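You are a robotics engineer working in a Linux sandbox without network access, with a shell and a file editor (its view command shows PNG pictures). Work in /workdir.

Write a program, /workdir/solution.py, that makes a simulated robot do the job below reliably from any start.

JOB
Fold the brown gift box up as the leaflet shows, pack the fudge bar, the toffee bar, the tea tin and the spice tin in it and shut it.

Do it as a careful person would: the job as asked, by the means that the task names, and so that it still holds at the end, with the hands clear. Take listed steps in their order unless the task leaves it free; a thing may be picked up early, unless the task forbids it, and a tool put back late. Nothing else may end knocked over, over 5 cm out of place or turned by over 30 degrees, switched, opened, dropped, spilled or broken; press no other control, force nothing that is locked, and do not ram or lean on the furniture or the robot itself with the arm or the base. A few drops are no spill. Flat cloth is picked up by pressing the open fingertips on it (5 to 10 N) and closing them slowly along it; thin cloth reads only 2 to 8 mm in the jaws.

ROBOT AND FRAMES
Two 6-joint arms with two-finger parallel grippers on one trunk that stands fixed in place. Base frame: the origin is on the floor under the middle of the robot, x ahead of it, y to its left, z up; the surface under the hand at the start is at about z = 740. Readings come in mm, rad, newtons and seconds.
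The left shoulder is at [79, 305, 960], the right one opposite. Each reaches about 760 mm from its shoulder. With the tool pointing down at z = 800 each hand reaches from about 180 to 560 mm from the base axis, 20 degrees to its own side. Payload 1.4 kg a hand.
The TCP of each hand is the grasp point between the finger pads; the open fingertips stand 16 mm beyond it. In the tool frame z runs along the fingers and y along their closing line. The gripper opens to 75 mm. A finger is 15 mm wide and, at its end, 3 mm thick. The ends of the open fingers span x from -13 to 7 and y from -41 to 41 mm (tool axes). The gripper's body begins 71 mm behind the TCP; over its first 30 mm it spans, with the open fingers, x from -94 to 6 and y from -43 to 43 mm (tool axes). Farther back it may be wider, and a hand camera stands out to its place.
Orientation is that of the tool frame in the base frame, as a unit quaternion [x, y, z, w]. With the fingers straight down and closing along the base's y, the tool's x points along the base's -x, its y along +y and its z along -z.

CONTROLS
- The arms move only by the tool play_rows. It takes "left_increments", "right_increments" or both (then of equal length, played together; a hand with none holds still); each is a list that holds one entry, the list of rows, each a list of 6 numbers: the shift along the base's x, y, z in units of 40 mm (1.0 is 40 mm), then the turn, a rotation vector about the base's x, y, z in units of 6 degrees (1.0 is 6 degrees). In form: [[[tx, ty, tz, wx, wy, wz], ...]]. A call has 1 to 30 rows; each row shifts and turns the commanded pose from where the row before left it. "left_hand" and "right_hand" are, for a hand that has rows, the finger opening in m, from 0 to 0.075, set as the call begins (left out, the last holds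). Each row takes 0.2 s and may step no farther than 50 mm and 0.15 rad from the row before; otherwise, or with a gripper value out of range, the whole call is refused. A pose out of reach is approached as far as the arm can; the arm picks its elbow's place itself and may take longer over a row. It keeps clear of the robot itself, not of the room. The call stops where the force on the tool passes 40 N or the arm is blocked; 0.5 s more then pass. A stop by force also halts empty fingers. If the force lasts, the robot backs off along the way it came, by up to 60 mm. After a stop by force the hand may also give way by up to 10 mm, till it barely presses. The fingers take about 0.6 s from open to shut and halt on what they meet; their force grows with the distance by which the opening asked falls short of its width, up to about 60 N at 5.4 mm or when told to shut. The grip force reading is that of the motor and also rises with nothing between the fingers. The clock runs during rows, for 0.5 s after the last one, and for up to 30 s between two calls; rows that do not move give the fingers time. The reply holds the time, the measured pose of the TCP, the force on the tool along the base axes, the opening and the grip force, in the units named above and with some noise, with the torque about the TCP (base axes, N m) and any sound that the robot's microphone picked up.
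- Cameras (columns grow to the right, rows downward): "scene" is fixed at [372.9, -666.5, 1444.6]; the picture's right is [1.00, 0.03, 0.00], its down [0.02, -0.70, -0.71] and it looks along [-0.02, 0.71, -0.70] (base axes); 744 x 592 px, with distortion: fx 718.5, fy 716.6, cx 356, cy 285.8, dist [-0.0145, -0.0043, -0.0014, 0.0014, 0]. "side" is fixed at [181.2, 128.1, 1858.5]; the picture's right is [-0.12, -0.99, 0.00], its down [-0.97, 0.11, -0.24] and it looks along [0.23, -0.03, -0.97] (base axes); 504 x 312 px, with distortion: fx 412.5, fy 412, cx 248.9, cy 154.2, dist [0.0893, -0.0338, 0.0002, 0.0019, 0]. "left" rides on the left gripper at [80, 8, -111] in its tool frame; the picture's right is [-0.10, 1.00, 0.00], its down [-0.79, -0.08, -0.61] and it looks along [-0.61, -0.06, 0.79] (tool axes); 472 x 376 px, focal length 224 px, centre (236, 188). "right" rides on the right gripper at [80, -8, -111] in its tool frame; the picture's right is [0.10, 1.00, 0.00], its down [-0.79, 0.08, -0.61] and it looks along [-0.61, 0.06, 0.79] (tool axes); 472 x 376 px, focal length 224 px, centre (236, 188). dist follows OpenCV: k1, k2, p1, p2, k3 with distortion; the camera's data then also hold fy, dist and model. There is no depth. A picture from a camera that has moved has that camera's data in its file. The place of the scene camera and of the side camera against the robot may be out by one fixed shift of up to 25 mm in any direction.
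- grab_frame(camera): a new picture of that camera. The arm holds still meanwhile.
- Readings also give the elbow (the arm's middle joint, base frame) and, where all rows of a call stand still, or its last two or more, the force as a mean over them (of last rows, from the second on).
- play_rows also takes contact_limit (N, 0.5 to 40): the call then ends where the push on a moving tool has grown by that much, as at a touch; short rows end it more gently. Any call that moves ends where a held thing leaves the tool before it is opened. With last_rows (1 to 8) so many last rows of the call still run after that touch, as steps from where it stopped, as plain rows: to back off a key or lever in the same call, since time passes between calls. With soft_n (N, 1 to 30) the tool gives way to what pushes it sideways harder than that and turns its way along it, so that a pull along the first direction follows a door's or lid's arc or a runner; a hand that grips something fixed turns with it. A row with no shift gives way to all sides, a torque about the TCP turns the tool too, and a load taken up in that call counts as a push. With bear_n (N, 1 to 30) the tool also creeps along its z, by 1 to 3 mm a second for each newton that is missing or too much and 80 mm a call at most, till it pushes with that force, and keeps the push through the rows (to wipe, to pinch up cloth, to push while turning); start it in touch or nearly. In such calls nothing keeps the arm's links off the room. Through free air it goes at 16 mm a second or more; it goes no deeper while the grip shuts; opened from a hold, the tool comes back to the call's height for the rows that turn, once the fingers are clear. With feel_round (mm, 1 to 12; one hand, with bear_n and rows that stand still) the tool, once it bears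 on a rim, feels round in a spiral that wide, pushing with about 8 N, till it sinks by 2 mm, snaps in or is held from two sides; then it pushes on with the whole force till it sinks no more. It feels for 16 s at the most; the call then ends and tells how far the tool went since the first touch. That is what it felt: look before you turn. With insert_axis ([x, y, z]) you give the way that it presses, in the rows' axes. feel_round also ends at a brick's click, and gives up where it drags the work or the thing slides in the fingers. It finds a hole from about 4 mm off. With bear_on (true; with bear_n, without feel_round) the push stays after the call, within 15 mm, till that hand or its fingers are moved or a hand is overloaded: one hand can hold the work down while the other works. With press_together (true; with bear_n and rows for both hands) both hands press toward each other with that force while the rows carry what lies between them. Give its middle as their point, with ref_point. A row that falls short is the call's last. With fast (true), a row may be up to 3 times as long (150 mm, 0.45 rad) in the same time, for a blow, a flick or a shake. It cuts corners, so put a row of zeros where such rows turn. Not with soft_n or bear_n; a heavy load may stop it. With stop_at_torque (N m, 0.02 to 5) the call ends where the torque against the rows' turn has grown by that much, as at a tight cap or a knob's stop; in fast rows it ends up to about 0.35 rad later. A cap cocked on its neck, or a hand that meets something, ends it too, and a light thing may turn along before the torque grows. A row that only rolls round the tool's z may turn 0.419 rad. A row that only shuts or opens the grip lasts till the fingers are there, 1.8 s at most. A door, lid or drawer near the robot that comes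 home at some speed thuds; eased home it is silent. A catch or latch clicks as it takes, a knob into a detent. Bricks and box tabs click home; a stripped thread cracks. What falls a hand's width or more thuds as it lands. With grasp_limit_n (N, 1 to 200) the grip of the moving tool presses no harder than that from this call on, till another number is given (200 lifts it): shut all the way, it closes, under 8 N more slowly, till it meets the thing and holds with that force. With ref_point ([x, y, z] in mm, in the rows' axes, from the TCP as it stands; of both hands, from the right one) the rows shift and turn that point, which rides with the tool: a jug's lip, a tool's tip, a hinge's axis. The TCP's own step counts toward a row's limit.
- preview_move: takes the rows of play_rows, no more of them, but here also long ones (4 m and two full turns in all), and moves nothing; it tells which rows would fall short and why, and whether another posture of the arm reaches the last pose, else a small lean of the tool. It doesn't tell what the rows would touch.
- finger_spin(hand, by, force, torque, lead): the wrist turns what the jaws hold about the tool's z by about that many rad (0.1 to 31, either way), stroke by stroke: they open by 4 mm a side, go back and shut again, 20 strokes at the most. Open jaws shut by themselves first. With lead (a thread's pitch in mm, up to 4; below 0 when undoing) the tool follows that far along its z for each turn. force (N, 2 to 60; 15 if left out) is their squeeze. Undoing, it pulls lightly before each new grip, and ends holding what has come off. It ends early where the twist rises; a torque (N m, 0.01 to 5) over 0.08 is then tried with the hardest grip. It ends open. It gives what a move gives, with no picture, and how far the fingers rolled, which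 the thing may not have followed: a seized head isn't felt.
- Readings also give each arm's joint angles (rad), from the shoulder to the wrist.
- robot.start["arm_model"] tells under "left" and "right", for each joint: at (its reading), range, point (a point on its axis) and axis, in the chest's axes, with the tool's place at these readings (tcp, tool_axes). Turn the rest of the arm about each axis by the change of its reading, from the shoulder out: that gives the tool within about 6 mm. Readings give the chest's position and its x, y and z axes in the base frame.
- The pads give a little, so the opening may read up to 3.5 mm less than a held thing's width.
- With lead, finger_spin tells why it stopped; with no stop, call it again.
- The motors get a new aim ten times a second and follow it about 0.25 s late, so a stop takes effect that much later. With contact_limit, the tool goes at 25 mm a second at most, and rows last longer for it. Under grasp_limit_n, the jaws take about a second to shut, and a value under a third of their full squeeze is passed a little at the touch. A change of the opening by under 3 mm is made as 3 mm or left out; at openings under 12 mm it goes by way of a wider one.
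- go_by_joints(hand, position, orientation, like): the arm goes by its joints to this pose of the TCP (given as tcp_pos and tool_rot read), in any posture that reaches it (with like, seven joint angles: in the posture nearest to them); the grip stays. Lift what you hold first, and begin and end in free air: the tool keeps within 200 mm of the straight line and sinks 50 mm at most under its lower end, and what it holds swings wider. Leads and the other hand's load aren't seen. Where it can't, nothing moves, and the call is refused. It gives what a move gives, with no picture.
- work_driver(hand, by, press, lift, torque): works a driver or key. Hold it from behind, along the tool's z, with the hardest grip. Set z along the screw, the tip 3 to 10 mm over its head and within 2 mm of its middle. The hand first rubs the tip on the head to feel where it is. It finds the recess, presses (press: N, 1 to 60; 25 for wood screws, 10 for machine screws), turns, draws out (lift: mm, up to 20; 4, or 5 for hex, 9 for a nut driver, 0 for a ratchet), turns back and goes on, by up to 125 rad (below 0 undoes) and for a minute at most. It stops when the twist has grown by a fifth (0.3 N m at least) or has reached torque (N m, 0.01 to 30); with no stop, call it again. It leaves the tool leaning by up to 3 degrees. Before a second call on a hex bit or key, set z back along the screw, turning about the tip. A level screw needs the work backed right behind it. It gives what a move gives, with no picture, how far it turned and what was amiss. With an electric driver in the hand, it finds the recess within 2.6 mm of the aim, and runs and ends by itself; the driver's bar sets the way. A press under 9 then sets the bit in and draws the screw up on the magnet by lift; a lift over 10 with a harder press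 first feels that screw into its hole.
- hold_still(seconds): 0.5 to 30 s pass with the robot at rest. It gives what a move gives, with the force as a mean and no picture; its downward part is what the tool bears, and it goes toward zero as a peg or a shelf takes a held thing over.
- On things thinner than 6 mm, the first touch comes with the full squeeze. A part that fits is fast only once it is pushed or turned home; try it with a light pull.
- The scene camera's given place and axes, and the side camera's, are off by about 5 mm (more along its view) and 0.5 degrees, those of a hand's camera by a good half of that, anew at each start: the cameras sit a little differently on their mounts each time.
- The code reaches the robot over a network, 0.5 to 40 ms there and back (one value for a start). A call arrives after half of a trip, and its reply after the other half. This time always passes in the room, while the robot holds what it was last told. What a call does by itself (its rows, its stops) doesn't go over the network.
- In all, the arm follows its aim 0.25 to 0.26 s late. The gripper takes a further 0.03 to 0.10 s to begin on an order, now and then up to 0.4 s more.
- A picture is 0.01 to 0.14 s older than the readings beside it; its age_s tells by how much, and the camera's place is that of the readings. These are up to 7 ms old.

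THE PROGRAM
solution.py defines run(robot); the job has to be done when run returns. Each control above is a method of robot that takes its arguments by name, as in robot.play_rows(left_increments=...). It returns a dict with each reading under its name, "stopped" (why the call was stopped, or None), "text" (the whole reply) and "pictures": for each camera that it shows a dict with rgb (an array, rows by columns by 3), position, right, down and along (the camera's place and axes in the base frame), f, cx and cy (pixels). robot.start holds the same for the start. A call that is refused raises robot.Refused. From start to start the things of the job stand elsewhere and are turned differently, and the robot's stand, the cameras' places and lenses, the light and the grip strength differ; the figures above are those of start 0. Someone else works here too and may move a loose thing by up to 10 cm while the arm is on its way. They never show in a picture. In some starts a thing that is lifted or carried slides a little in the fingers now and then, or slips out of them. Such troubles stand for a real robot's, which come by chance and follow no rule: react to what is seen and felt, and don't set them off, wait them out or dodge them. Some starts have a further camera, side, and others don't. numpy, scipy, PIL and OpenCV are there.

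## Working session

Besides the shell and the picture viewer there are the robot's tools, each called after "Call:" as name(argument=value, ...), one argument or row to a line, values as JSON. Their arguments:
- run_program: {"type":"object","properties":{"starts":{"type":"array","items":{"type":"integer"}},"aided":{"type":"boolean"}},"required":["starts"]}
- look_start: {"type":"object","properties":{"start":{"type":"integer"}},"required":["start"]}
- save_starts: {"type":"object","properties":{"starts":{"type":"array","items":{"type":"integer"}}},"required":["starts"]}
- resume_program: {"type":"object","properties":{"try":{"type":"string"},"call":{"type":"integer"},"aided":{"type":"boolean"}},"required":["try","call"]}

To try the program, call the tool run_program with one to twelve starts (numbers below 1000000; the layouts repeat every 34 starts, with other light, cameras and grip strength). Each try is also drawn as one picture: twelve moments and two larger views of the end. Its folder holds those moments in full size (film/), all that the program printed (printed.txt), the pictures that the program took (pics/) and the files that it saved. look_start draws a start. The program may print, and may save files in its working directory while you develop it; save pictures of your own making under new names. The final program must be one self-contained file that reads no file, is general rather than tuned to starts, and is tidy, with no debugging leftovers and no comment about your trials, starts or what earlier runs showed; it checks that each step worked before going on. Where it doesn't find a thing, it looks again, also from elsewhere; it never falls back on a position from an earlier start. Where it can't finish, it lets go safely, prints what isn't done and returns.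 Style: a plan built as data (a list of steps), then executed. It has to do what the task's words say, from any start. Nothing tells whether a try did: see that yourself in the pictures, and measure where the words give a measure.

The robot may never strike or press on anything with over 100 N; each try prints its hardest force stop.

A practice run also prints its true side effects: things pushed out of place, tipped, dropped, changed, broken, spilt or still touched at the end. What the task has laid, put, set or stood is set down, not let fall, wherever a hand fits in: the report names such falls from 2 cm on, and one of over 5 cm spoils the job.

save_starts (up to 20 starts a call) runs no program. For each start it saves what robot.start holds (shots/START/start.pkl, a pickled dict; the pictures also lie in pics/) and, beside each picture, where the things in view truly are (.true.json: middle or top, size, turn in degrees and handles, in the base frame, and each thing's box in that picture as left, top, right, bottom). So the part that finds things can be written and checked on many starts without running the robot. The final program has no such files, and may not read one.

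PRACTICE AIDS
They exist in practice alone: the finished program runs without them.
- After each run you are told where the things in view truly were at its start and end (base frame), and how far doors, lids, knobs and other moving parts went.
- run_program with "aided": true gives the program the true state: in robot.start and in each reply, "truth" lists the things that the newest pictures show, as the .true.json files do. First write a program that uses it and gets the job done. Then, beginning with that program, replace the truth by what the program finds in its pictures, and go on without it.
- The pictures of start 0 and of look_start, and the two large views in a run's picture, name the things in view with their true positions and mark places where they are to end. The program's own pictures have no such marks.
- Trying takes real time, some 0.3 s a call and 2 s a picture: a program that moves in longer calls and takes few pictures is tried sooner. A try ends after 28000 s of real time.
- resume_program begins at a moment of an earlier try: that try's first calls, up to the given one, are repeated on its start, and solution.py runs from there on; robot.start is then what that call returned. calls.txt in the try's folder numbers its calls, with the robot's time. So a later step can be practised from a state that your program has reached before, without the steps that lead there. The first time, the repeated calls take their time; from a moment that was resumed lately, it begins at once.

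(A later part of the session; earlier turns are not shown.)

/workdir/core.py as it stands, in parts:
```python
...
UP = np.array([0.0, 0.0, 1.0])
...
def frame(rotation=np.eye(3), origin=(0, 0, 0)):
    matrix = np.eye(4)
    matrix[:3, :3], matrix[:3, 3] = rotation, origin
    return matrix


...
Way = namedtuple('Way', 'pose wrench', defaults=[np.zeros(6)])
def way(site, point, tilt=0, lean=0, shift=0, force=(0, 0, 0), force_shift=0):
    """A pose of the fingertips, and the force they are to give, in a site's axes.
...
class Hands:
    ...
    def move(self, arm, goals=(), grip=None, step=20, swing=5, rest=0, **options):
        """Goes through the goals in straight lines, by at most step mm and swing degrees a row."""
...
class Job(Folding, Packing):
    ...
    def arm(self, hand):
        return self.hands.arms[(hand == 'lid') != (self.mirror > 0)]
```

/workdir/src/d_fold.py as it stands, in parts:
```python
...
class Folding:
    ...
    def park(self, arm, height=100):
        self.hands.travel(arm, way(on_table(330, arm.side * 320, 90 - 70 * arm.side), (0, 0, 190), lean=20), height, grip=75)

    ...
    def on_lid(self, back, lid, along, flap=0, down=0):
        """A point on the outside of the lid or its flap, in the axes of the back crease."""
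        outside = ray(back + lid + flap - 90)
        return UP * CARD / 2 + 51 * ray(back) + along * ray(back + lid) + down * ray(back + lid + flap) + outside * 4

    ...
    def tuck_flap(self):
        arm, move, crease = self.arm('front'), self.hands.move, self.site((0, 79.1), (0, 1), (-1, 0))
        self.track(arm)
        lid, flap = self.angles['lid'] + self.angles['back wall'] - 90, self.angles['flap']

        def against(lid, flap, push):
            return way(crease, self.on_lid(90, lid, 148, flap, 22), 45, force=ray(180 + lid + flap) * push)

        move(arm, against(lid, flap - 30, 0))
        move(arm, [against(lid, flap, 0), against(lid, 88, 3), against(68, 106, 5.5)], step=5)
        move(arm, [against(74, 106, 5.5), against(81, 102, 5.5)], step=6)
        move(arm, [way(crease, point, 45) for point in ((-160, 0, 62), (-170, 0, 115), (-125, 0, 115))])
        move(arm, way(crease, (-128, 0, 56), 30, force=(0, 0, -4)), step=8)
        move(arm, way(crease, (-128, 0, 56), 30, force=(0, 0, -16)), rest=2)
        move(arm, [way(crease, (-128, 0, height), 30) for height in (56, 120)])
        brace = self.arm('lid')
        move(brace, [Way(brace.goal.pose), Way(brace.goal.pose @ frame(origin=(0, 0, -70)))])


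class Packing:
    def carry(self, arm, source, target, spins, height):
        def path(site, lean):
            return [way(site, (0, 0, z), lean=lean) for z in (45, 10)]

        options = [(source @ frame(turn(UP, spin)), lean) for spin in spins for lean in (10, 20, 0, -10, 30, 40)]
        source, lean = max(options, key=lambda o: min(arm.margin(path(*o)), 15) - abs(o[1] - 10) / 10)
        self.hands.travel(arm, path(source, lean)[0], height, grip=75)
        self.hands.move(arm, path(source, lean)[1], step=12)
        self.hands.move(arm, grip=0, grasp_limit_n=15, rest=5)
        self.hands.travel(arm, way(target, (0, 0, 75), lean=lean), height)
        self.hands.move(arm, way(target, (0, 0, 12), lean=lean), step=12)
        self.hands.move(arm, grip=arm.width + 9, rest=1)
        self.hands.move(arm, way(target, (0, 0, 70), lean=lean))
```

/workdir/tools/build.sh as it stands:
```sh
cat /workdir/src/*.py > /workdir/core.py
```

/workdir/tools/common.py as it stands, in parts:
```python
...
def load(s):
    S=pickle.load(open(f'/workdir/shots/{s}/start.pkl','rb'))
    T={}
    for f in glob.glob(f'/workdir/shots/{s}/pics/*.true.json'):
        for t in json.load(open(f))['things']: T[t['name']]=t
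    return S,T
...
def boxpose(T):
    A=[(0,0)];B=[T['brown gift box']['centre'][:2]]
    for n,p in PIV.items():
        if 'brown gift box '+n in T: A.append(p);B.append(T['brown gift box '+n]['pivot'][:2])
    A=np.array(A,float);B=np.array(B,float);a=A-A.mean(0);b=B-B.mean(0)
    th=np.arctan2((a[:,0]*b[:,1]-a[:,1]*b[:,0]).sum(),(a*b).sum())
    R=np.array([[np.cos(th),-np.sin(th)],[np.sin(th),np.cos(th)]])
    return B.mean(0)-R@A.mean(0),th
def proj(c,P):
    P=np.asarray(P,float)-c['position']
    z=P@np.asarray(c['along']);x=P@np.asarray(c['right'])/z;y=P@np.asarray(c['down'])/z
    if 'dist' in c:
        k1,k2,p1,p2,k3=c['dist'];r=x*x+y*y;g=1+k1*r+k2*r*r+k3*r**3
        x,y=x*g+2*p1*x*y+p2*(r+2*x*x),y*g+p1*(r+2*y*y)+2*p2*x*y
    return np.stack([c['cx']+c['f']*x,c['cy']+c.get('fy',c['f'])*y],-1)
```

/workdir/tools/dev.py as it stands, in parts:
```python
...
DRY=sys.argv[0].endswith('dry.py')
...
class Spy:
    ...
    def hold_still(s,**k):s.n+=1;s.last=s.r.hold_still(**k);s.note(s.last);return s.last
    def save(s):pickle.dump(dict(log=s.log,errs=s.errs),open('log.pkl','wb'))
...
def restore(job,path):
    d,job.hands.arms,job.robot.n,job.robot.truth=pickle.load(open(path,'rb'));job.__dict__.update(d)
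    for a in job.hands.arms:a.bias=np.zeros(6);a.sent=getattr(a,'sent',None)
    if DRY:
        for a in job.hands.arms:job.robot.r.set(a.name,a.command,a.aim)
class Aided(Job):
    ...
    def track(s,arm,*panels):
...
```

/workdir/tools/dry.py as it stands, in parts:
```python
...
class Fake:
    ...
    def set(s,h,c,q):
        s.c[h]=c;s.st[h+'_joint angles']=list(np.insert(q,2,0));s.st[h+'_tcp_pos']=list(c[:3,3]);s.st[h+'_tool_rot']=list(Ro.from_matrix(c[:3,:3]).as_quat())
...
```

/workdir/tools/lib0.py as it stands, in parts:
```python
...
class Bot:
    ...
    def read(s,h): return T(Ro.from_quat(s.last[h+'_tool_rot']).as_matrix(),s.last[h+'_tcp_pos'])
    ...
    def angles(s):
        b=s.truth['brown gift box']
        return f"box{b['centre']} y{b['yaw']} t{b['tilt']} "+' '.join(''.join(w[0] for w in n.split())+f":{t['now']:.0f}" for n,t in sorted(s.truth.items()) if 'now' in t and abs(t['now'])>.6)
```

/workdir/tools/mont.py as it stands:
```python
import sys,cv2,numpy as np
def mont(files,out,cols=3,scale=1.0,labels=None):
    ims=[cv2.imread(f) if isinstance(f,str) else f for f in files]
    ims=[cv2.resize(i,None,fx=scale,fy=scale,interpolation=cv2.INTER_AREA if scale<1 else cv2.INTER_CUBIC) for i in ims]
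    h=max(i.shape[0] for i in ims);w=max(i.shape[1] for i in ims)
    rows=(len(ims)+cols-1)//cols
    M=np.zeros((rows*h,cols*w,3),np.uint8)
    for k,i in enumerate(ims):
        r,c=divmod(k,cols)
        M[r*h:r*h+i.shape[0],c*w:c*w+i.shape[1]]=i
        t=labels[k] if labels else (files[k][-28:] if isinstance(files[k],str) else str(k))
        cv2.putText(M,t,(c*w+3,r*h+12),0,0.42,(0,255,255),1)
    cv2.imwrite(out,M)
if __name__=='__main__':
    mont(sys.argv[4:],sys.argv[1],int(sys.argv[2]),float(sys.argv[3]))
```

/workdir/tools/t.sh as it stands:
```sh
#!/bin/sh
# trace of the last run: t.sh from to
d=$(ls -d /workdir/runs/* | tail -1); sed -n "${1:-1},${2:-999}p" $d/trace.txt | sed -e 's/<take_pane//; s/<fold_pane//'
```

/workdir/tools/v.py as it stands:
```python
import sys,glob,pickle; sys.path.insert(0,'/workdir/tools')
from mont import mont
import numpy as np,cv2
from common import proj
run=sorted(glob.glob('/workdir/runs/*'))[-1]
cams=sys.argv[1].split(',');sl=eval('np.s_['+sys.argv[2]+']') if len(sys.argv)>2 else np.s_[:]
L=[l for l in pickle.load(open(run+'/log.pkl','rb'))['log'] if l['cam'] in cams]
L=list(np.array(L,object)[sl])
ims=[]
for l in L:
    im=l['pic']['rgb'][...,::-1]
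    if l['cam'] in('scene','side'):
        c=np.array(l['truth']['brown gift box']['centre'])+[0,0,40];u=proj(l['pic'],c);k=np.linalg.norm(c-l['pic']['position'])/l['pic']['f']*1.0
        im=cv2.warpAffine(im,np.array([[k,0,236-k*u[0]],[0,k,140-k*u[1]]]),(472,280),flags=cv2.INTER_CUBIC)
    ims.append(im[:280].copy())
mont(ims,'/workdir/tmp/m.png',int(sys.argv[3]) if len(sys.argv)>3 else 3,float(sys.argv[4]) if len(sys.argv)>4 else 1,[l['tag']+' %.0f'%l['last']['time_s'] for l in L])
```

```bash
cd /workdir; sh tools/t.sh | grep -v "travel.*w[0-9]* $\|pry:3\|pinch:3\|fold_pane\|take_pane\|look $"
```

```text
191 t248 lock_fron:470 r e0,10,1 F-4,-1,3 w50 B:(381,-98,741,0,0) fw:86 iw:45 lbe:88 lfe:89 ls:90 rbe:84 rfe:89 rs:90 wt:86
192 t251 lock_fron:471 r e-1,-1,-5 F6,2,-1 w8 fw:90 iw:112 wt:68
193 t252 lock_fron:472 r e0,-1,-2 F-3,1,0 w10 iw:108 wt:72
194 t254 lock_fron:473 r e1,0,-12 F2,3,16 w10 iw:101 wt:80 heard: click, click
195 t255 lock_fron:474 r e-2,1,-3 F4,2,-2 w24 iw:99
196 t256 lock_fron:475 r e-2,0,-2 F0,0,-2 w24 
197 t258 lock_fron:476 r e-2,1,1 F0,1,-1 w4 
198 t260 lock_fron:477 r e-2,1,0 F-2,1,23 w4 
199 t262 lock_fron:478 r e0,1,-1 F4,2,-2 w4 
200 t264 let_up:412 l e-5,0,-3 F1,0,-3 w0 
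== checkpoint e call 201
== checkpoint f call 263
269 t341 hold_down:386 r e-2,3,2 F0,0,18 w0 
271 t345 crease_ov:402 l e7,-1,-4 F5,0,2 w0 rlw:135
272 t346 crease_ov:406 l e-8,1,-6 F4,0,3 w0 rlw:155
273 t347 crease_ov:406 l e-13,3,-6 F5,0,10 w0 rlw:172
274 t348 crease_ov:407 l e-4,1,-2 F-4,1,0 w0 rlw:91
276 t353 crease_ov:402 l e-9,2,-3 F-7,0,3 w0 llw:123
277 t354 crease_ov:406 l e-8,2,-5 F-2,-2,1 w0 
278 t355 crease_ov:406 l e1,3,-4 F-3,-2,0 w0 llw:138
279 t356 crease_ov:406 l e8,4,-7 F-6,0,4 w0 llw:160
280 t356 crease_ov:406 l e8,2,-2 F-4,2,11 w0 llw:172
281 t358 crease_ov:407 l e-2,-1,-1 F5,-1,-2 w0 llw:90
282 t360 let_up:412 r e-4,2,-6 F3,2,-4 w0 
== checkpoint g call 287
322 t407 raise_bac:490 r e-2,0,-2 F0,-1,3 w39 
323 t408 raise_bac:491 r e-3,0,-3 F1,0,2 w2 B:(381,-103,742,0,0)
324 t414 raise_bac:493 r e-2,1,3 F-2,-3,4 w2 B:(381,-112,821,1,89) bw:89 lbe:90 ls:92 rbe:90
   look rlw:89
328 t418 raise_bac:495 r e-5,0,-4 F0,2,3 w2 B:(377,-176,743,1,1) bw:32 lbe:88 rbe:84
329 t420 raise_bac:497 r e-1,2,-1 F-2,-3,1 w2 B:(384,-32,744,0,2)
330 t421 raise_bac:498 r e1,4,0 F-1,-1,1 w40 B:(384,-32,741,0,0)
== checkpoint h call 335
337 t428 carry:551 r e-4,0,-2 F-1,0,2 w75 
338 t432 carry:552 r e-4,1,-3 F0,-2,2 w42 
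340 t436 carry:554 r e-4,1,0 F0,0,2 w42 
341 t437 carry:555 r e-4,0,-2 F0,0,1 w51 
342 t438 carry:556 r e-1,1,0 F-2,-2,-2 w51 
344 t446 carry:551 r e-3,1,1 F-1,0,2 w75 
345 t449 carry:552 r e-5,0,-4 F-3,-1,1 w50 
347 t457 carry:554 r e-3,2,-1 F0,0,1 w50 
348 t458 carry:555 r e-3,2,-2 F-1,-2,2 w59 
349 t459 carry:556 r e-2,2,-1 F0,0,-1 w59 
352 t467 carry:551 l e-2,-2,-1 F4,1,1 w75 
353 t471 carry:552 l e-4,-2,-5 F-5,0,2 w42 
355 t476 carry:554 l e-5,-3,-4 F1,1,1 w42 
356 t477 carry:555 l e-5,-2,-4 F0,0,2 w51 
357 t478 carry:556 l e-2,-1,-1 F1,0,-3 w51 
359 t482 carry:551 l e-3,-2,-2 F1,1,2 w75 
360 t486 carry:552 l e-5,-3,-4 F-2,0,1 w41 
362 t492 carry:554 l e-5,-4,-1 F1,0,3 w41 
363 t493 carry:555 l e-4,-4,-1 F0,0,1 w50 
364 t494 carry:556 l e-3,-3,-3 F0,-1,-3 w50 
366 t499 carry:551 l e-1,0,0 F1,1,2 w75 B:(383,-34,741,0,0) bw:28
367 t503 carry:552 l e-2,0,-2 F0,1,0 w50 B:(381,-35,741,3,0)
369 t509 carry:554 l e-4,-2,2 F-1,1,5 w50 
370 t510 carry:555 l e-6,0,-4 F0,0,0 w59 
371 t511 carry:556 l e-3,-2,-2 F-1,0,-2 w59 
== checkpoint i call 375
377 t520 swing_lid:515 r e-3,3,3 F-2,0,13 w0 
379 t529 swing_lid:519 l e-1,2,-6 F-3,4,4 w69 bw:90 lbe:90 l:46 rbe:90 wt:82
383 t531 swing_lid:521 r e-4,2,-2 F2,0,-2 w1 
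384 t532 swing_lid:522 l e-2,2,-6 F-1,3,4 w69 l:64
== checkpoint j call 384
388 t533 tuck_flap:532 r e-3,2,-2 F4,-1,-1 w1 
389 t535 tuck_flap:533 r e-3,6,1 F-3,-3,3 w0 bw:87 l:70 lf:105
390 t537 tuck_flap:534 r e-4,14,5 F0,-1,2 w0 lf:109
391 t539 tuck_flap:535 r e-6,-13,-16 F4,-3,-4 w0 B:(383,-42,741,4,0) bw:90 l:49 lf:100
392 t541 tuck_flap:536 r e-5,-8,-13 F-3,-3,2 w0 bw:85 l:69 lf:105
393 t542 tuck_flap:537 r e-5,-12,-19 F0,0,11 w0 iw:97 lf:100
394 t544 tuck_flap:538 r e-8,-8,-12 F1,-3,-5 w0 B:(383,-53,741,3,0) bw:90 l:40 lf:98
395 t546 tuck_flap:540 l e-1,-2,-1 F0,0,-2 w69 bw:56 lbe:88 l:42 lf:70 rbe:87
396 t549 travel:287<park l e0,0,2 F2,0,0 w75 l:38
397 t552 travel:287<park r e-2,2,1 F2,1,1 w75 bw:49
```

```bash
cd /workdir; python tools/v.py right,side,scene -9: 3 1
```

```text
(no output)
```

View /workdir/tmp/m.png

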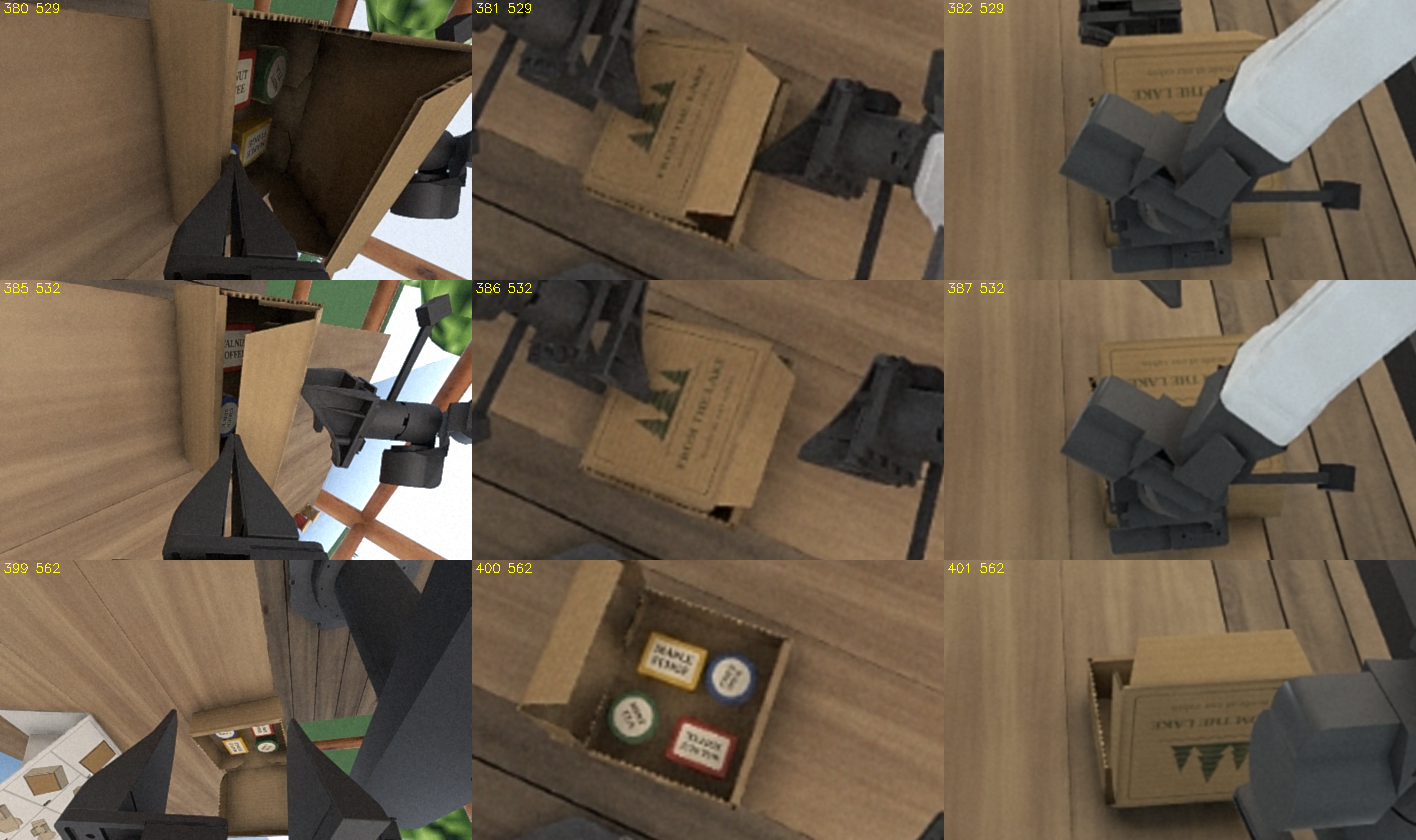

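```bash
cd /workdir; python - <<'E'
p='/workdir/src/d_fold.py';s=open(p).read()
a=s.index("        lid, flap = self.angles['lid'] +");b=s.index("        brace = self.arm('lid')")
s=s[:a]+'''        lid = self.angles['lid'] + self.angles['back wall'] - 90

        def fork(lid, inward, push=0, press=0, rise=0, tilt=22, opening=37):
            return way(crease, self.on_lid(90, lid, 148 - inward) + UP * (rise - 3), tilt, shift=-opening / 2, force=(push, 0, -press))

        move(arm, [fork(lid, -35, rise=35), fork(lid, 15, rise=35)], grip=37)
        move(arm, [fork(lid, 15), fork(66, 15, 0, 2), fork(68, 38, 6, 3)], step=6, rest=1)
        move(arm, fork(81, 37, 6, 5), step=6, rest=1)
        move(arm, fork(83, 32, 0, 5, tilt=8, opening=75), grip=75, swing=7)
        move(arm, [fork(90, 25, 0, press, tilt=8, opening=75) for press in (6, 18)], step=5, rest=2)
        move(arm, [fork(90, 25, rise=rise, tilt=8, opening=75) for rise in (0, 60)])
'''+s[b:]
open(p,'w').write(s)
E
sh tools/build.sh; cp solution.py tmp/sol044.py
cat > solution.py <<'E'
import sys; sys.path.insert(0,'/workdir/tools')
from dev import *
def run(robot):
    j=Aided(robot)
    try:
        restore(j,'/workdir/runs/044_start13/ck_j.pkl')
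        j.tuck_flap()
        for a in j.hands.arms:j.park(a)
        j.track(a);j.robot.hold_still(seconds=30);j.track(a)
    except Trouble as e:
        print(e,file=j.robot.tr)
        if DRY:raise
    finally:j.robot.save()
E
python tools/dry.py 13
```

```text
WARN tuck_flap:533 arms 23 right finger finger
WARN tuck_flap:534 arms 27 right finger finger
WARN tuck_flap:535 arms 33 right finger finger
time 21
```

Call:
resume_program(
  try="044_start13",
  call=384,
  aided=true,
)

```text
start 13: the program ran to its end; ended at 583 s after 19 calls; force stops 0; side effects: none; picture: runs/045_start13/film.png
truly, at the start (base frame, mm): brown gift box middle [456.0, 40.0, 741.0], turned -44.0 degrees; fudge bar middle [650.0, 379.0, 751.0], turned 25.0 degrees; brown gift box inside top [457.0, 41.0, 743.0], turned -44.0 degrees; toffee bar middle [365.0, -286.0, 751.0], turned 74.0 degrees; tea tin middle [437.0, 303.0, 751.0], turned -140.0 degrees; spice tin middle [550.0, -225.0, 751.0], turned 171.0 degrees; brown gift box inner wall middle [343.0, -77.0, 741.0], turned to -0.0 degrees (shut 90.0, open 0.0); brown gift box wall top middle [363.0, -57.0, 741.0], turned to -0.0 degrees (shut 90.0, open 0.0); brown gift box front wall middle [383.0, -36.0, 741.0], turned to -0.0 degrees (shut 90.0, open 0.0); brown gift box right front ear middle [462.0, -112.0, 741.0], turned to -0.0 degrees (shut 90.0, open 0.0); brown gift box left front ear middle [304.0, 40.0, 741.0], turned to -0.0 degrees (shut 90.0, open 0.0); brown gift box left side middle [377.0, 116.0, 741.0], turned to -0.0 degrees (shut 90.0, open 0.0); brown gift box right side middle [535.0, -36.0, 741.0], turned to -0.0 degrees (shut 90.0, open 0.0); brown gift box left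 back ear middle [449.0, 191.0, 741.0], turned to 0.0 degrees (shut 90.0, open 0.0); brown gift box back wall middle [528.0, 115.0, 741.0], turned to -0.0 degrees (shut 90.0, open 0.0); brown gift box left lid wing middle [528.0, 258.0, 741.0], turned to 0.0 degrees (shut 90.0, open 0.0)
truly, at the end (base frame, mm): brown gift box middle [381.0, -74.0, 741.0], turned 3.0 degrees; brown gift box inside top [381.0, -73.0, 743.0], turned 3.0 degrees; brown gift box wall top middle [385.0, -150.0, 793.0], turned to 87.8 degrees (shut 90.0, open 0.0); brown gift box lid flap middle [384.0, -141.0, 794.0], turned to 92.0 degrees (shut 90.0, open 0.0); brown gift box left front ear middle [331.0, -153.0, 766.0], turned to 89.6 degrees (shut 90.0, open 0.0); brown gift box front wall middle [385.0, -154.0, 767.0], turned to 89.4 degrees (shut 90.0, open 0.0); brown gift box inner wall middle [385.0, -146.0, 768.0], turned to 91.4 degrees (shut 90.0, open 0.0); brown gift box right front ear middle [440.0, -148.0, 767.0], turned to 89.6 degrees (shut 90.0, open 0.0); brown gift box left lid wing middle [302.0, -75.0, 785.0], turned to 89.3 degrees (shut 90.0, open 0.0); brown gift box lid middle [381.0, -66.0, 804.0], turned to 84.5 degrees (shut 90.0, open 0.0); brown gift box left side middle [298.0, -78.0, 767.0], turned to 91.4 degrees (shut 90.0, open 0.0); brown gift box right lid wing middle [461.0, -68.0, 785.0], turned to 88.6 degrees (shut 90.0, open 0.0); brown gift box right side middle [466.0, -71.0, 767.0], turned to 89.2 degrees (shut 90.0, open 0.0); brown gift box back wall middle [378.0, 6.0, 767.0], turned to 86.8 degrees (shut 90.0, open 0.0); brown gift box left back ear middle [323.0, -1.0, 766.0], turned to 89.5 degrees (shut 90.0, open 0.0); brown gift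 box right back ear middle [434.0, 4.0, 767.0], turned to 89.4 degrees (shut 90.0, open 0.0)
truly, parts that move: brown gift box inner wall turns from 90 (shut) to 0 (open) degrees: -0 at the start, -0 to 112.1 on the way, 91.4 at the end; brown gift box wall top turns from 90 (shut) to 0 (open) degrees: -0 at the start, -0 to 97.5 on the way, 87.8 at the end; brown gift box front wall turns from 90 (shut) to 0 (open) degrees: -0 at the start, -0 to 90.5 on the way, 89.4 at the end; brown gift box right front ear turns from 90 (shut) to 0 (open) degrees: -0 at the start, -0 to 90 on the way, 89.6 at the end; brown gift box left front ear turns from 90 (shut) to 0 (open) degrees: -0 at the start, -0 to 90 on the way, 89.6 at the end; brown gift box left side turns from 90 (shut) to 0 (open) degrees: -0 at the start, -0 to 91.5 on the way, 91.4 at the end; brown gift box right side turns from 90 (shut) to 0 (open) degrees: -0 at the start, -0 to 90.1 on the way, 89.2 at the end; brown gift box left back ear turns from 90 (shut) to 0 (open) degrees: 0 at the start, 0 to 90.1 on the way, 89.5 at the end
```

```bash
cd /workdir; sh tools/t.sh; python tools/v.py right,side,scene -3: 3 1
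```

```text
   look B:(381,-36,741,3,0) bw:90 fw:90 iw:98 lbe:90 lfe:90 llw:90 ls:91 l:64 lf:69 rbe:90 rfe:90 rlw:89 rs:89 wt:82
388 t534 tuck_flap:532 r e-2,1,-2 F3,0,2 w37 
389 t537 tuck_flap:533 r e-4,4,-5 F-4,-5,2 w37 B:(380,-33,741,3,0) bw:86 l:76 lf:116
390 t539 tuck_flap:534 r e-3,12,-4 F-1,-2,3 w37 B:(380,-27,741,4,0) l:86 lf:109
391 t540 tuck_flap:535 r e-3,7,-4 F-5,-1,3 w75 B:(382,-70,741,3,0) lf:92
392 t542 tuck_flap:536 r e-2,17,7 F0,5,21 w74 iw:93 lf:94 wt:88
393 t544 tuck_flap:537 r e-5,4,-1 F0,0,-3 w75 B:(381,-74,741,3,0) iw:91 l:84 lf:92
394 t546 tuck_flap:539 l e-1,-1,-2 F1,0,-4 w69 
395 t549 travel:287<park l e0,-2,1 F0,-1,0 w75 
396 t552 travel:287<park r e-4,2,0 F5,0,2 w75 
   look 
   look 
```

View /workdir/tmp/m.png

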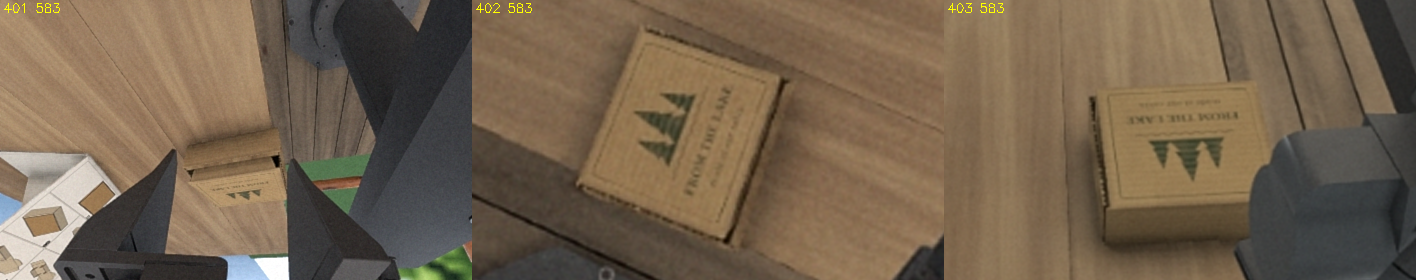

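```bash
cd /workdir; python - <<'E'
p='/workdir/src/d_fold.py';s=open(p).read()
a=s.index("        move(arm, [fork(lid, 15), fork(66");b=s.index("class Packing")
s=s[:a]+'''        move(arm, [fork(lid, 15), fork(65, 15, 0, 1), fork(66, 32, 5, 1.5)], step=6, rest=1)
        move(arm, fork(79, 30, 4, 3), step=6, rest=1)
        brace = self.arm('lid')

        def behind(lid, press):
            return way(crease, self.on_lid(90, lid, 52), -36, shift=35, force=(0, 0, -press))

        move(brace, behind(82, 6))
        move(arm, [fork(79, 22), fork(79, 5, rise=35)], step=10)
        move(brace, behind(90, 14), rest=1)
        move(arm, way(crease, (-135, 0, 85), 30), grip=0)
        move(arm, [way(crease, (-132, 0, 56), 30, force=(0, 0, -press)) for press in (2, 18)], step=8, rest=2)
        move(arm, [way(crease, (-132, 0, height), 30) for height in (56, 120)])
        move(brace, [behind(90, 0), Way(frame(origin=UP * 70) @ behind(90, 0).pose)])


'''+s[b:]
open(p,'w').write(s)
E
sh tools/build.sh; python tools/dry.py 13
```

```text
WARN tuck_flap:533 arms 33 right finger finger
time 25
```

Call:
resume_program(
  try="044_start13",
  call=384,
  aided=true,
)

```text
start 13: the program ran to its end; ended at 586 s after 22 calls; force stops 0; side effects: none; picture: runs/046_start13/film.png
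truly, at the start (base frame, mm): brown gift box middle [456.0, 40.0, 741.0], turned -44.0 degrees; fudge bar middle [650.0, 379.0, 751.0], turned 25.0 degrees; brown gift box inside top [457.0, 41.0, 743.0], turned -44.0 degrees; toffee bar middle [365.0, -286.0, 751.0], turned 74.0 degrees; tea tin middle [437.0, 303.0, 751.0], turned -140.0 degrees; spice tin middle [550.0, -225.0, 751.0], turned 171.0 degrees; brown gift box inner wall middle [343.0, -77.0, 741.0], turned to -0.0 degrees (shut 90.0, open 0.0); brown gift box wall top middle [363.0, -57.0, 741.0], turned to -0.0 degrees (shut 90.0, open 0.0); brown gift box front wall middle [383.0, -36.0, 741.0], turned to -0.0 degrees (shut 90.0, open 0.0); brown gift box right front ear middle [462.0, -112.0, 741.0], turned to -0.0 degrees (shut 90.0, open 0.0); brown gift box left front ear middle [304.0, 40.0, 741.0], turned to -0.0 degrees (shut 90.0, open 0.0); brown gift box left side middle [377.0, 116.0, 741.0], turned to -0.0 degrees (shut 90.0, open 0.0); brown gift box right side middle [535.0, -36.0, 741.0], turned to -0.0 degrees (shut 90.0, open 0.0); brown gift box left back ear middle [449.0, 191.0, 741.0], turned to 0.0 degrees (shut 90.0, open 0.0); brown gift box back wall middle [528.0, 115.0, 741.0], turned to -0.0 degrees (shut 90.0, open 0.0); brown gift box left lid wing middle [528.0, 258.0, 741.0], turned to 0.0 degrees (shut 90.0, open 0.0)
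truly, at the end (base frame, mm): brown gift box middle [381.0, -36.0, 741.0], turned 3.0 degrees; brown gift box wall top middle [385.0, -112.0, 793.0], turned to 81.7 degrees (shut 90.0, open 0.0); brown gift box front wall middle [385.0, -115.0, 767.0], turned to 89.5 degrees (shut 90.0, open 0.0); brown gift box inner wall middle [385.0, -108.0, 768.0], turned to 97.5 degrees (shut 90.0, open 0.0); brown gift box lid flap middle [384.0, -103.0, 774.0], turned to 87.9 degrees (shut 90.0, open 0.0); brown gift box back wall middle [377.0, 44.0, 767.0], turned to 87.4 degrees (shut 90.0, open 0.0); brown gift box left lid wing middle [301.0, -36.0, 774.0], turned to 89.4 degrees (shut 90.0, open 0.0); brown gift box left side middle [298.0, -40.0, 767.0], turned to 91.4 degrees (shut 90.0, open 0.0); brown gift box lid middle [380.0, -29.0, 794.0], turned to 91.7 degrees (shut 90.0, open 0.0); brown gift box right lid wing middle [460.0, -28.0, 774.0], turned to 88.8 degrees (shut 90.0, open 0.0); brown gift box right side middle [465.0, -31.0, 767.0], turned to 89.6 degrees (shut 90.0, open 0.0)
truly, parts that move: brown gift box inner wall turns from 90 (shut) to 0 (open) degrees: -0 at the start, -0 to 97.5 on the way, 97.5 at the end; brown gift box wall top turns from 90 (shut) to 0 (open) degrees: -0 at the start, -0 to 81.7 on the way, 81.7 at the end; brown gift box front wall turns from 90 (shut) to 0 (open) degrees: -0 at the start, -0 to 89.5 on the way, 89.5 at the end; brown gift box right front ear turns from 90 (shut) to 0 (open) degrees: -0 at the start, -0 to -0 on the way, -0 at the end; brown gift box left front ear turns from 90 (shut) to 0 (open) degrees: -0 at the start, -0 to -0 on the way, -0 at the end; brown gift box left side turns from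 90 (shut) to 0 (open) degrees: -0 at the start, -0 to 91.4 on the way, 91.4 at the end; brown gift box right side turns from 90 (shut) to 0 (open) degrees: -0 at the start, -0 to 89.6 on the way, 89.6 at the end; brown gift box left back ear turns from 90 (shut) to 0 (open) degrees: 0 at the start, 0 to 90.2 on the way, 89.5 at the end
```

```bash
cd /workdir; sh tools/t.sh; python tools/v.py right,side,scene -3: 3 1
```

```text
   look B:(381,-36,741,3,0) bw:90 fw:90 iw:98 lbe:90 lfe:90 llw:90 ls:91 l:64 lf:69 rbe:90 rfe:90 rlw:89 rs:89 wt:82
388 t534 tuck_flap:532 r e-2,2,-2 F3,0,2 w37 
389 t537 tuck_flap:533 r e-3,4,-2 F-2,-4,0 w37 l:68 lf:114
390 t539 tuck_flap:534 r e-2,9,-2 F0,-1,3 w37 bw:87 l:82 lf:105
391 t540 tuck_flap:540 l e-3,7,-5 F-2,4,8 w69 bw:90
392 t541 tuck_flap:541 r e-4,1,-1 F-1,-1,-2 w37 l:91 lf:89
393 t542 tuck_flap:542 l e-1,6,-5 F0,4,17 w70 
394 t544 tuck_flap:543 r e-3,2,-2 F-1,0,2 w22 
395 t546 tuck_flap:544 r e-5,-5,-9 F0,-1,17 w0 
396 t547 tuck_flap:545 r e-3,2,-1 F1,0,-2 w0 
397 t549 tuck_flap:546 l e-2,-2,-3 F0,1,-2 w69 bw:87
398 t553 travel:287<park l e-2,-1,-1 F2,1,-1 w75 
399 t556 travel:287<park r e-4,2,0 F2,-1,1 w74 
   look 
   look 
```

View /workdir/tmp/m.png

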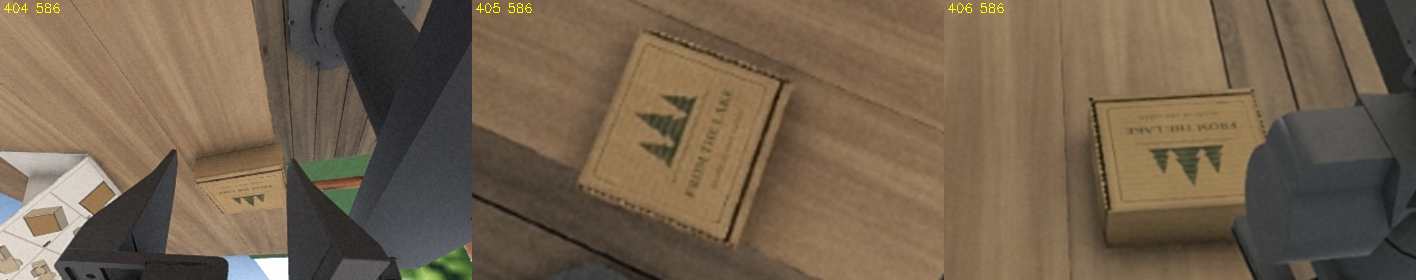

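```bash
cd /workdir
sed -n '/^def calib/,/^class/p' tools/lib1.py | head -40; cat runs/035_start13/solution.py | sed -n 5,14p; python - <<'E'
import sys;sys.path[:0]=['tools']
from common import *
np.set_printoptions(precision=2,suppress=True,linewidth=150)
H={};Z=set();C=[]
for s in range(34):
    S,T=load(s);Z.add(T['brown gift box']['foot_top_z'][0]);c=S['pictures']['scene'];C.append((*np.round(c['position']).astype(int),round(c['f']),c['rgb'].shape[1]))
    for cam,c in S['pictures'].items():
        hsv=cv2.cvtColor(c['rgb'].astype(np.float32)/255,cv2.COLOR_RGB2HSV)
        for n in('fudge bar','toffee bar','tea tin','spice tin'):
            t=T[n];a=np.radians(t['yaw']);R=np.array([[np.cos(a),-np.sin(a),0],[np.sin(a),np.cos(a),0],[0,0,1]])
            P=[(sx*29.5,y,10) for sx in(1,-1) for y in(-10,0,10)]+[(x,sy*20.5,10) for sy in(1,-1) for x in(-15,0,15)] if 'bar' in n else [(24*np.cos(k),24*np.sin(k),10) for k in np.arange(12)*.52]
            u=np.round(proj(c,np.array(P)@R.T+t['centre'])).astype(int)
            if u.min()<20 or (u>np.array(c['rgb'].shape[1::-1])-20).any():continue
            w=hsv[u[:,1].min()-15:u[:,1].max()+15,u[:,0].min()-15:u[:,0].max()+15].reshape(-1,3)
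            h0=dict(fu=45,to=2,te=140,sp=222)[n[:2]];dh=(w[:,0]-h0+180)%360-180
            m=(abs(dh)<dict(fu=15,to=15,te=50,sp=40)[n[:2]])&(w[:,1]>dict(fu=.68,to=.55,te=.3,sp=.3)[n[:2]])
            if m.sum()>60:H.setdefault(n,[]).append([np.median(dh[m])+h0,*np.median(w[m,1:],0)])
        p,th=boxpose(T);u=np.round(proj(c,[*p,743])).astype(int)
        if u.min()>9 and (u<np.array(c['rgb'].shape[1::-1])-9).all():
            w=np.median(hsv[u[1]-8:u[1]+8,u[0]-8:u[0]+8].reshape(-1,3),0)
            if w[1]>.3:H.setdefault('card',[]).append(w)
print(Z);print(np.percentile(np.array(C),[0,25,50,75,100],axis=0))
for n,v in H.items():print(n,len(v),*np.percentile(v,[0,50,100],axis=0).T)
E
```

```text
def calib(k,h,D):
    Q=[np.array(o[1][h+'_joint angles'])[Kin.IDX] for o in D];Gv=[grav(k,q) for q in Q]
    def res(x):
        r=[]
        for q,o,g in zip(Q,D,Gv):
            M=T(np.eye(3),x[12:15])@k.fk(q+np.radians(x[:6]+SAG*g))@inv(k.fk(q))@o[2]@se3(x[6:12])
            d,w=diff(M,o[3]);r.append(np.r_[d,3*np.degrees(w)])
        return np.r_[np.ravel(r),x*np.r_[[.05]*6,.2,.2,.2,1,1,1,.1,.1,.1]]
    return least_squares(res,np.zeros(15),loss='soft_l1').x
from scipy.spatial import cKDTree
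def boxpts(lo,hi,s=6):
    g=np.stack(np.meshgrid(*[np.linspace(a,b,max(2,int((b-a)/s)+1)) for a,b in zip(lo,hi)],indexing='ij'),-1)
    m=np.ones(g.shape[:3],bool);m[1:-1,1:-1,1:-1]=False;return g[m]
def cyl(a,b,r,s=7):
    a=np.array(a,float);b=np.array(b,float);R=frame(b-a,[.3,.5,.81]);L=np.linalg.norm(b-a)
    t=np.linspace(0,2*np.pi,int(2*np.pi*r/s)+3)[:-1]
    P=[[r*np.cos(u),r*np.sin(u),z] for u in t for z in np.linspace(0,L,int(L/s)+2)]+[[k*r*np.cos(u),k*r*np.sin(u),z] for u in t[::2] for z in(0,L) for k in(.3,.65)]
    return np.array(P)@R.T+a
def finger(w):
    P=[]
    for hh in np.arange(0,78,4):
        wd=np.interp(hh,[0,45,55,68,80],[14,60,76,100,100]);t=np.interp(hh,[0,30,45,60,80],[3,7,14,27,27])
        for x in np.linspace(6-wd,6,int(wd/5)+2):
            for y in(0,t):
                for s in(1,-1):P.append([x,s*(w/2+y),16-hh])
    return np.array(P)
def parts(k,q,h,w=75):
    M,A,P=k.fk(q,True);sg=1 if h=='left' else -1;W=ap(M,[-44,0,-166])
    return dict(finger=ap(M,finger(w)),body=ap(M,boxpts([-94,-43,-95],[6,43,-62])),motor=ap(M,cyl([-44,0,-95],[-44,0,-195],30)),cam=ap(M,[[80,8*sg,-111]]),
      j5=cyl(W-A[4]*30*0+ (P[4]-W),W+(P[4]-W)*2.4,30),j4=cyl(P[3]-A[3]*35,P[3]+A[3]*35,30),fore=cyl(P[2],P[3],30))
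class CBot(Bot):
    try:
        restore(j,'/workdir/runs/027_start13/ck_b.pkl')
        j.hands.travel(j.arm('front'),way(j.site((110,-40),(1,0),(0,-1)),(0,0,70),lean=30),70)
        j.hold_down('lid',55,25,20)
        j.crease_over('front','far side',(84,-30),(1,0),51.4,168,30)
        j.crease_over('front','near side',(-84,-30),(-1,0),51.4,168,30)
        j.hands.travel(j.arm('front'),way(j.site((0,-150),(1,0),(0,-1)),(0,0,90),lean=30),70)
        j.track(j.arm('front'));checkpoint(j,'b2')
    finally:j.robot.save()
{740.0}
[[  -41.   -1126.    1341.     525.     744.  ]
 [  272.    -462.75  1448.     583.5    744.  ]
 [  449.     327.    1511.5    642.5    744.  ]
 [  809.     651.75  1599.25   714.25   744.  ]
 [ 1212.    1006.    1876.     805.     744.  ]]
fudge bar 62 [34.07 38.66 43.95] [0.69 0.74 0.81] [0.26 0.44 0.74]
toffee bar 84 [ 4.    8.67 14.57] [0.58 0.67 0.76] [0.22 0.47 0.69]
spice tin 64 [218.46 221.68 226.67] [0.34 0.44 0.54] [0.16 0.31 0.56]
card 109 [29.03 34.86 40.95] [0.31 0.4  0.49] [0.29 0.67 0.97]
tea tin 56 [ 93.6  108.47 137.5 ] [0.32 0.37 0.47] [0.15 0.24 0.45]
```

```bash
cd /workdir; python - <<'E'
import sys;sys.path[:0]=['tools']
from common import *
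I=[]
for s in range(0,34,3):
    S,T=load(s);c=S['pictures']['scene']
    X,Y=np.meshgrid(np.arange(800,100,-4.),np.arange(680,-680,-4.),indexing='ij')
    u=proj(c,np.stack([X,Y,X*0+742],-1)).astype(np.float32)
    im=cv2.remap(c['rgb'],u[...,0],u[...,1],cv2.INTER_LINEAR)[...,::-1].copy();cv2.putText(im,str(s),(2,12),0,.45,(0,255,255));I.append(im)
cv2.imwrite('tmp/m.png',np.vstack([np.hstack(I[i:i+4]) for i in(0,4,8)]))
E
```

```text
(no output)
```

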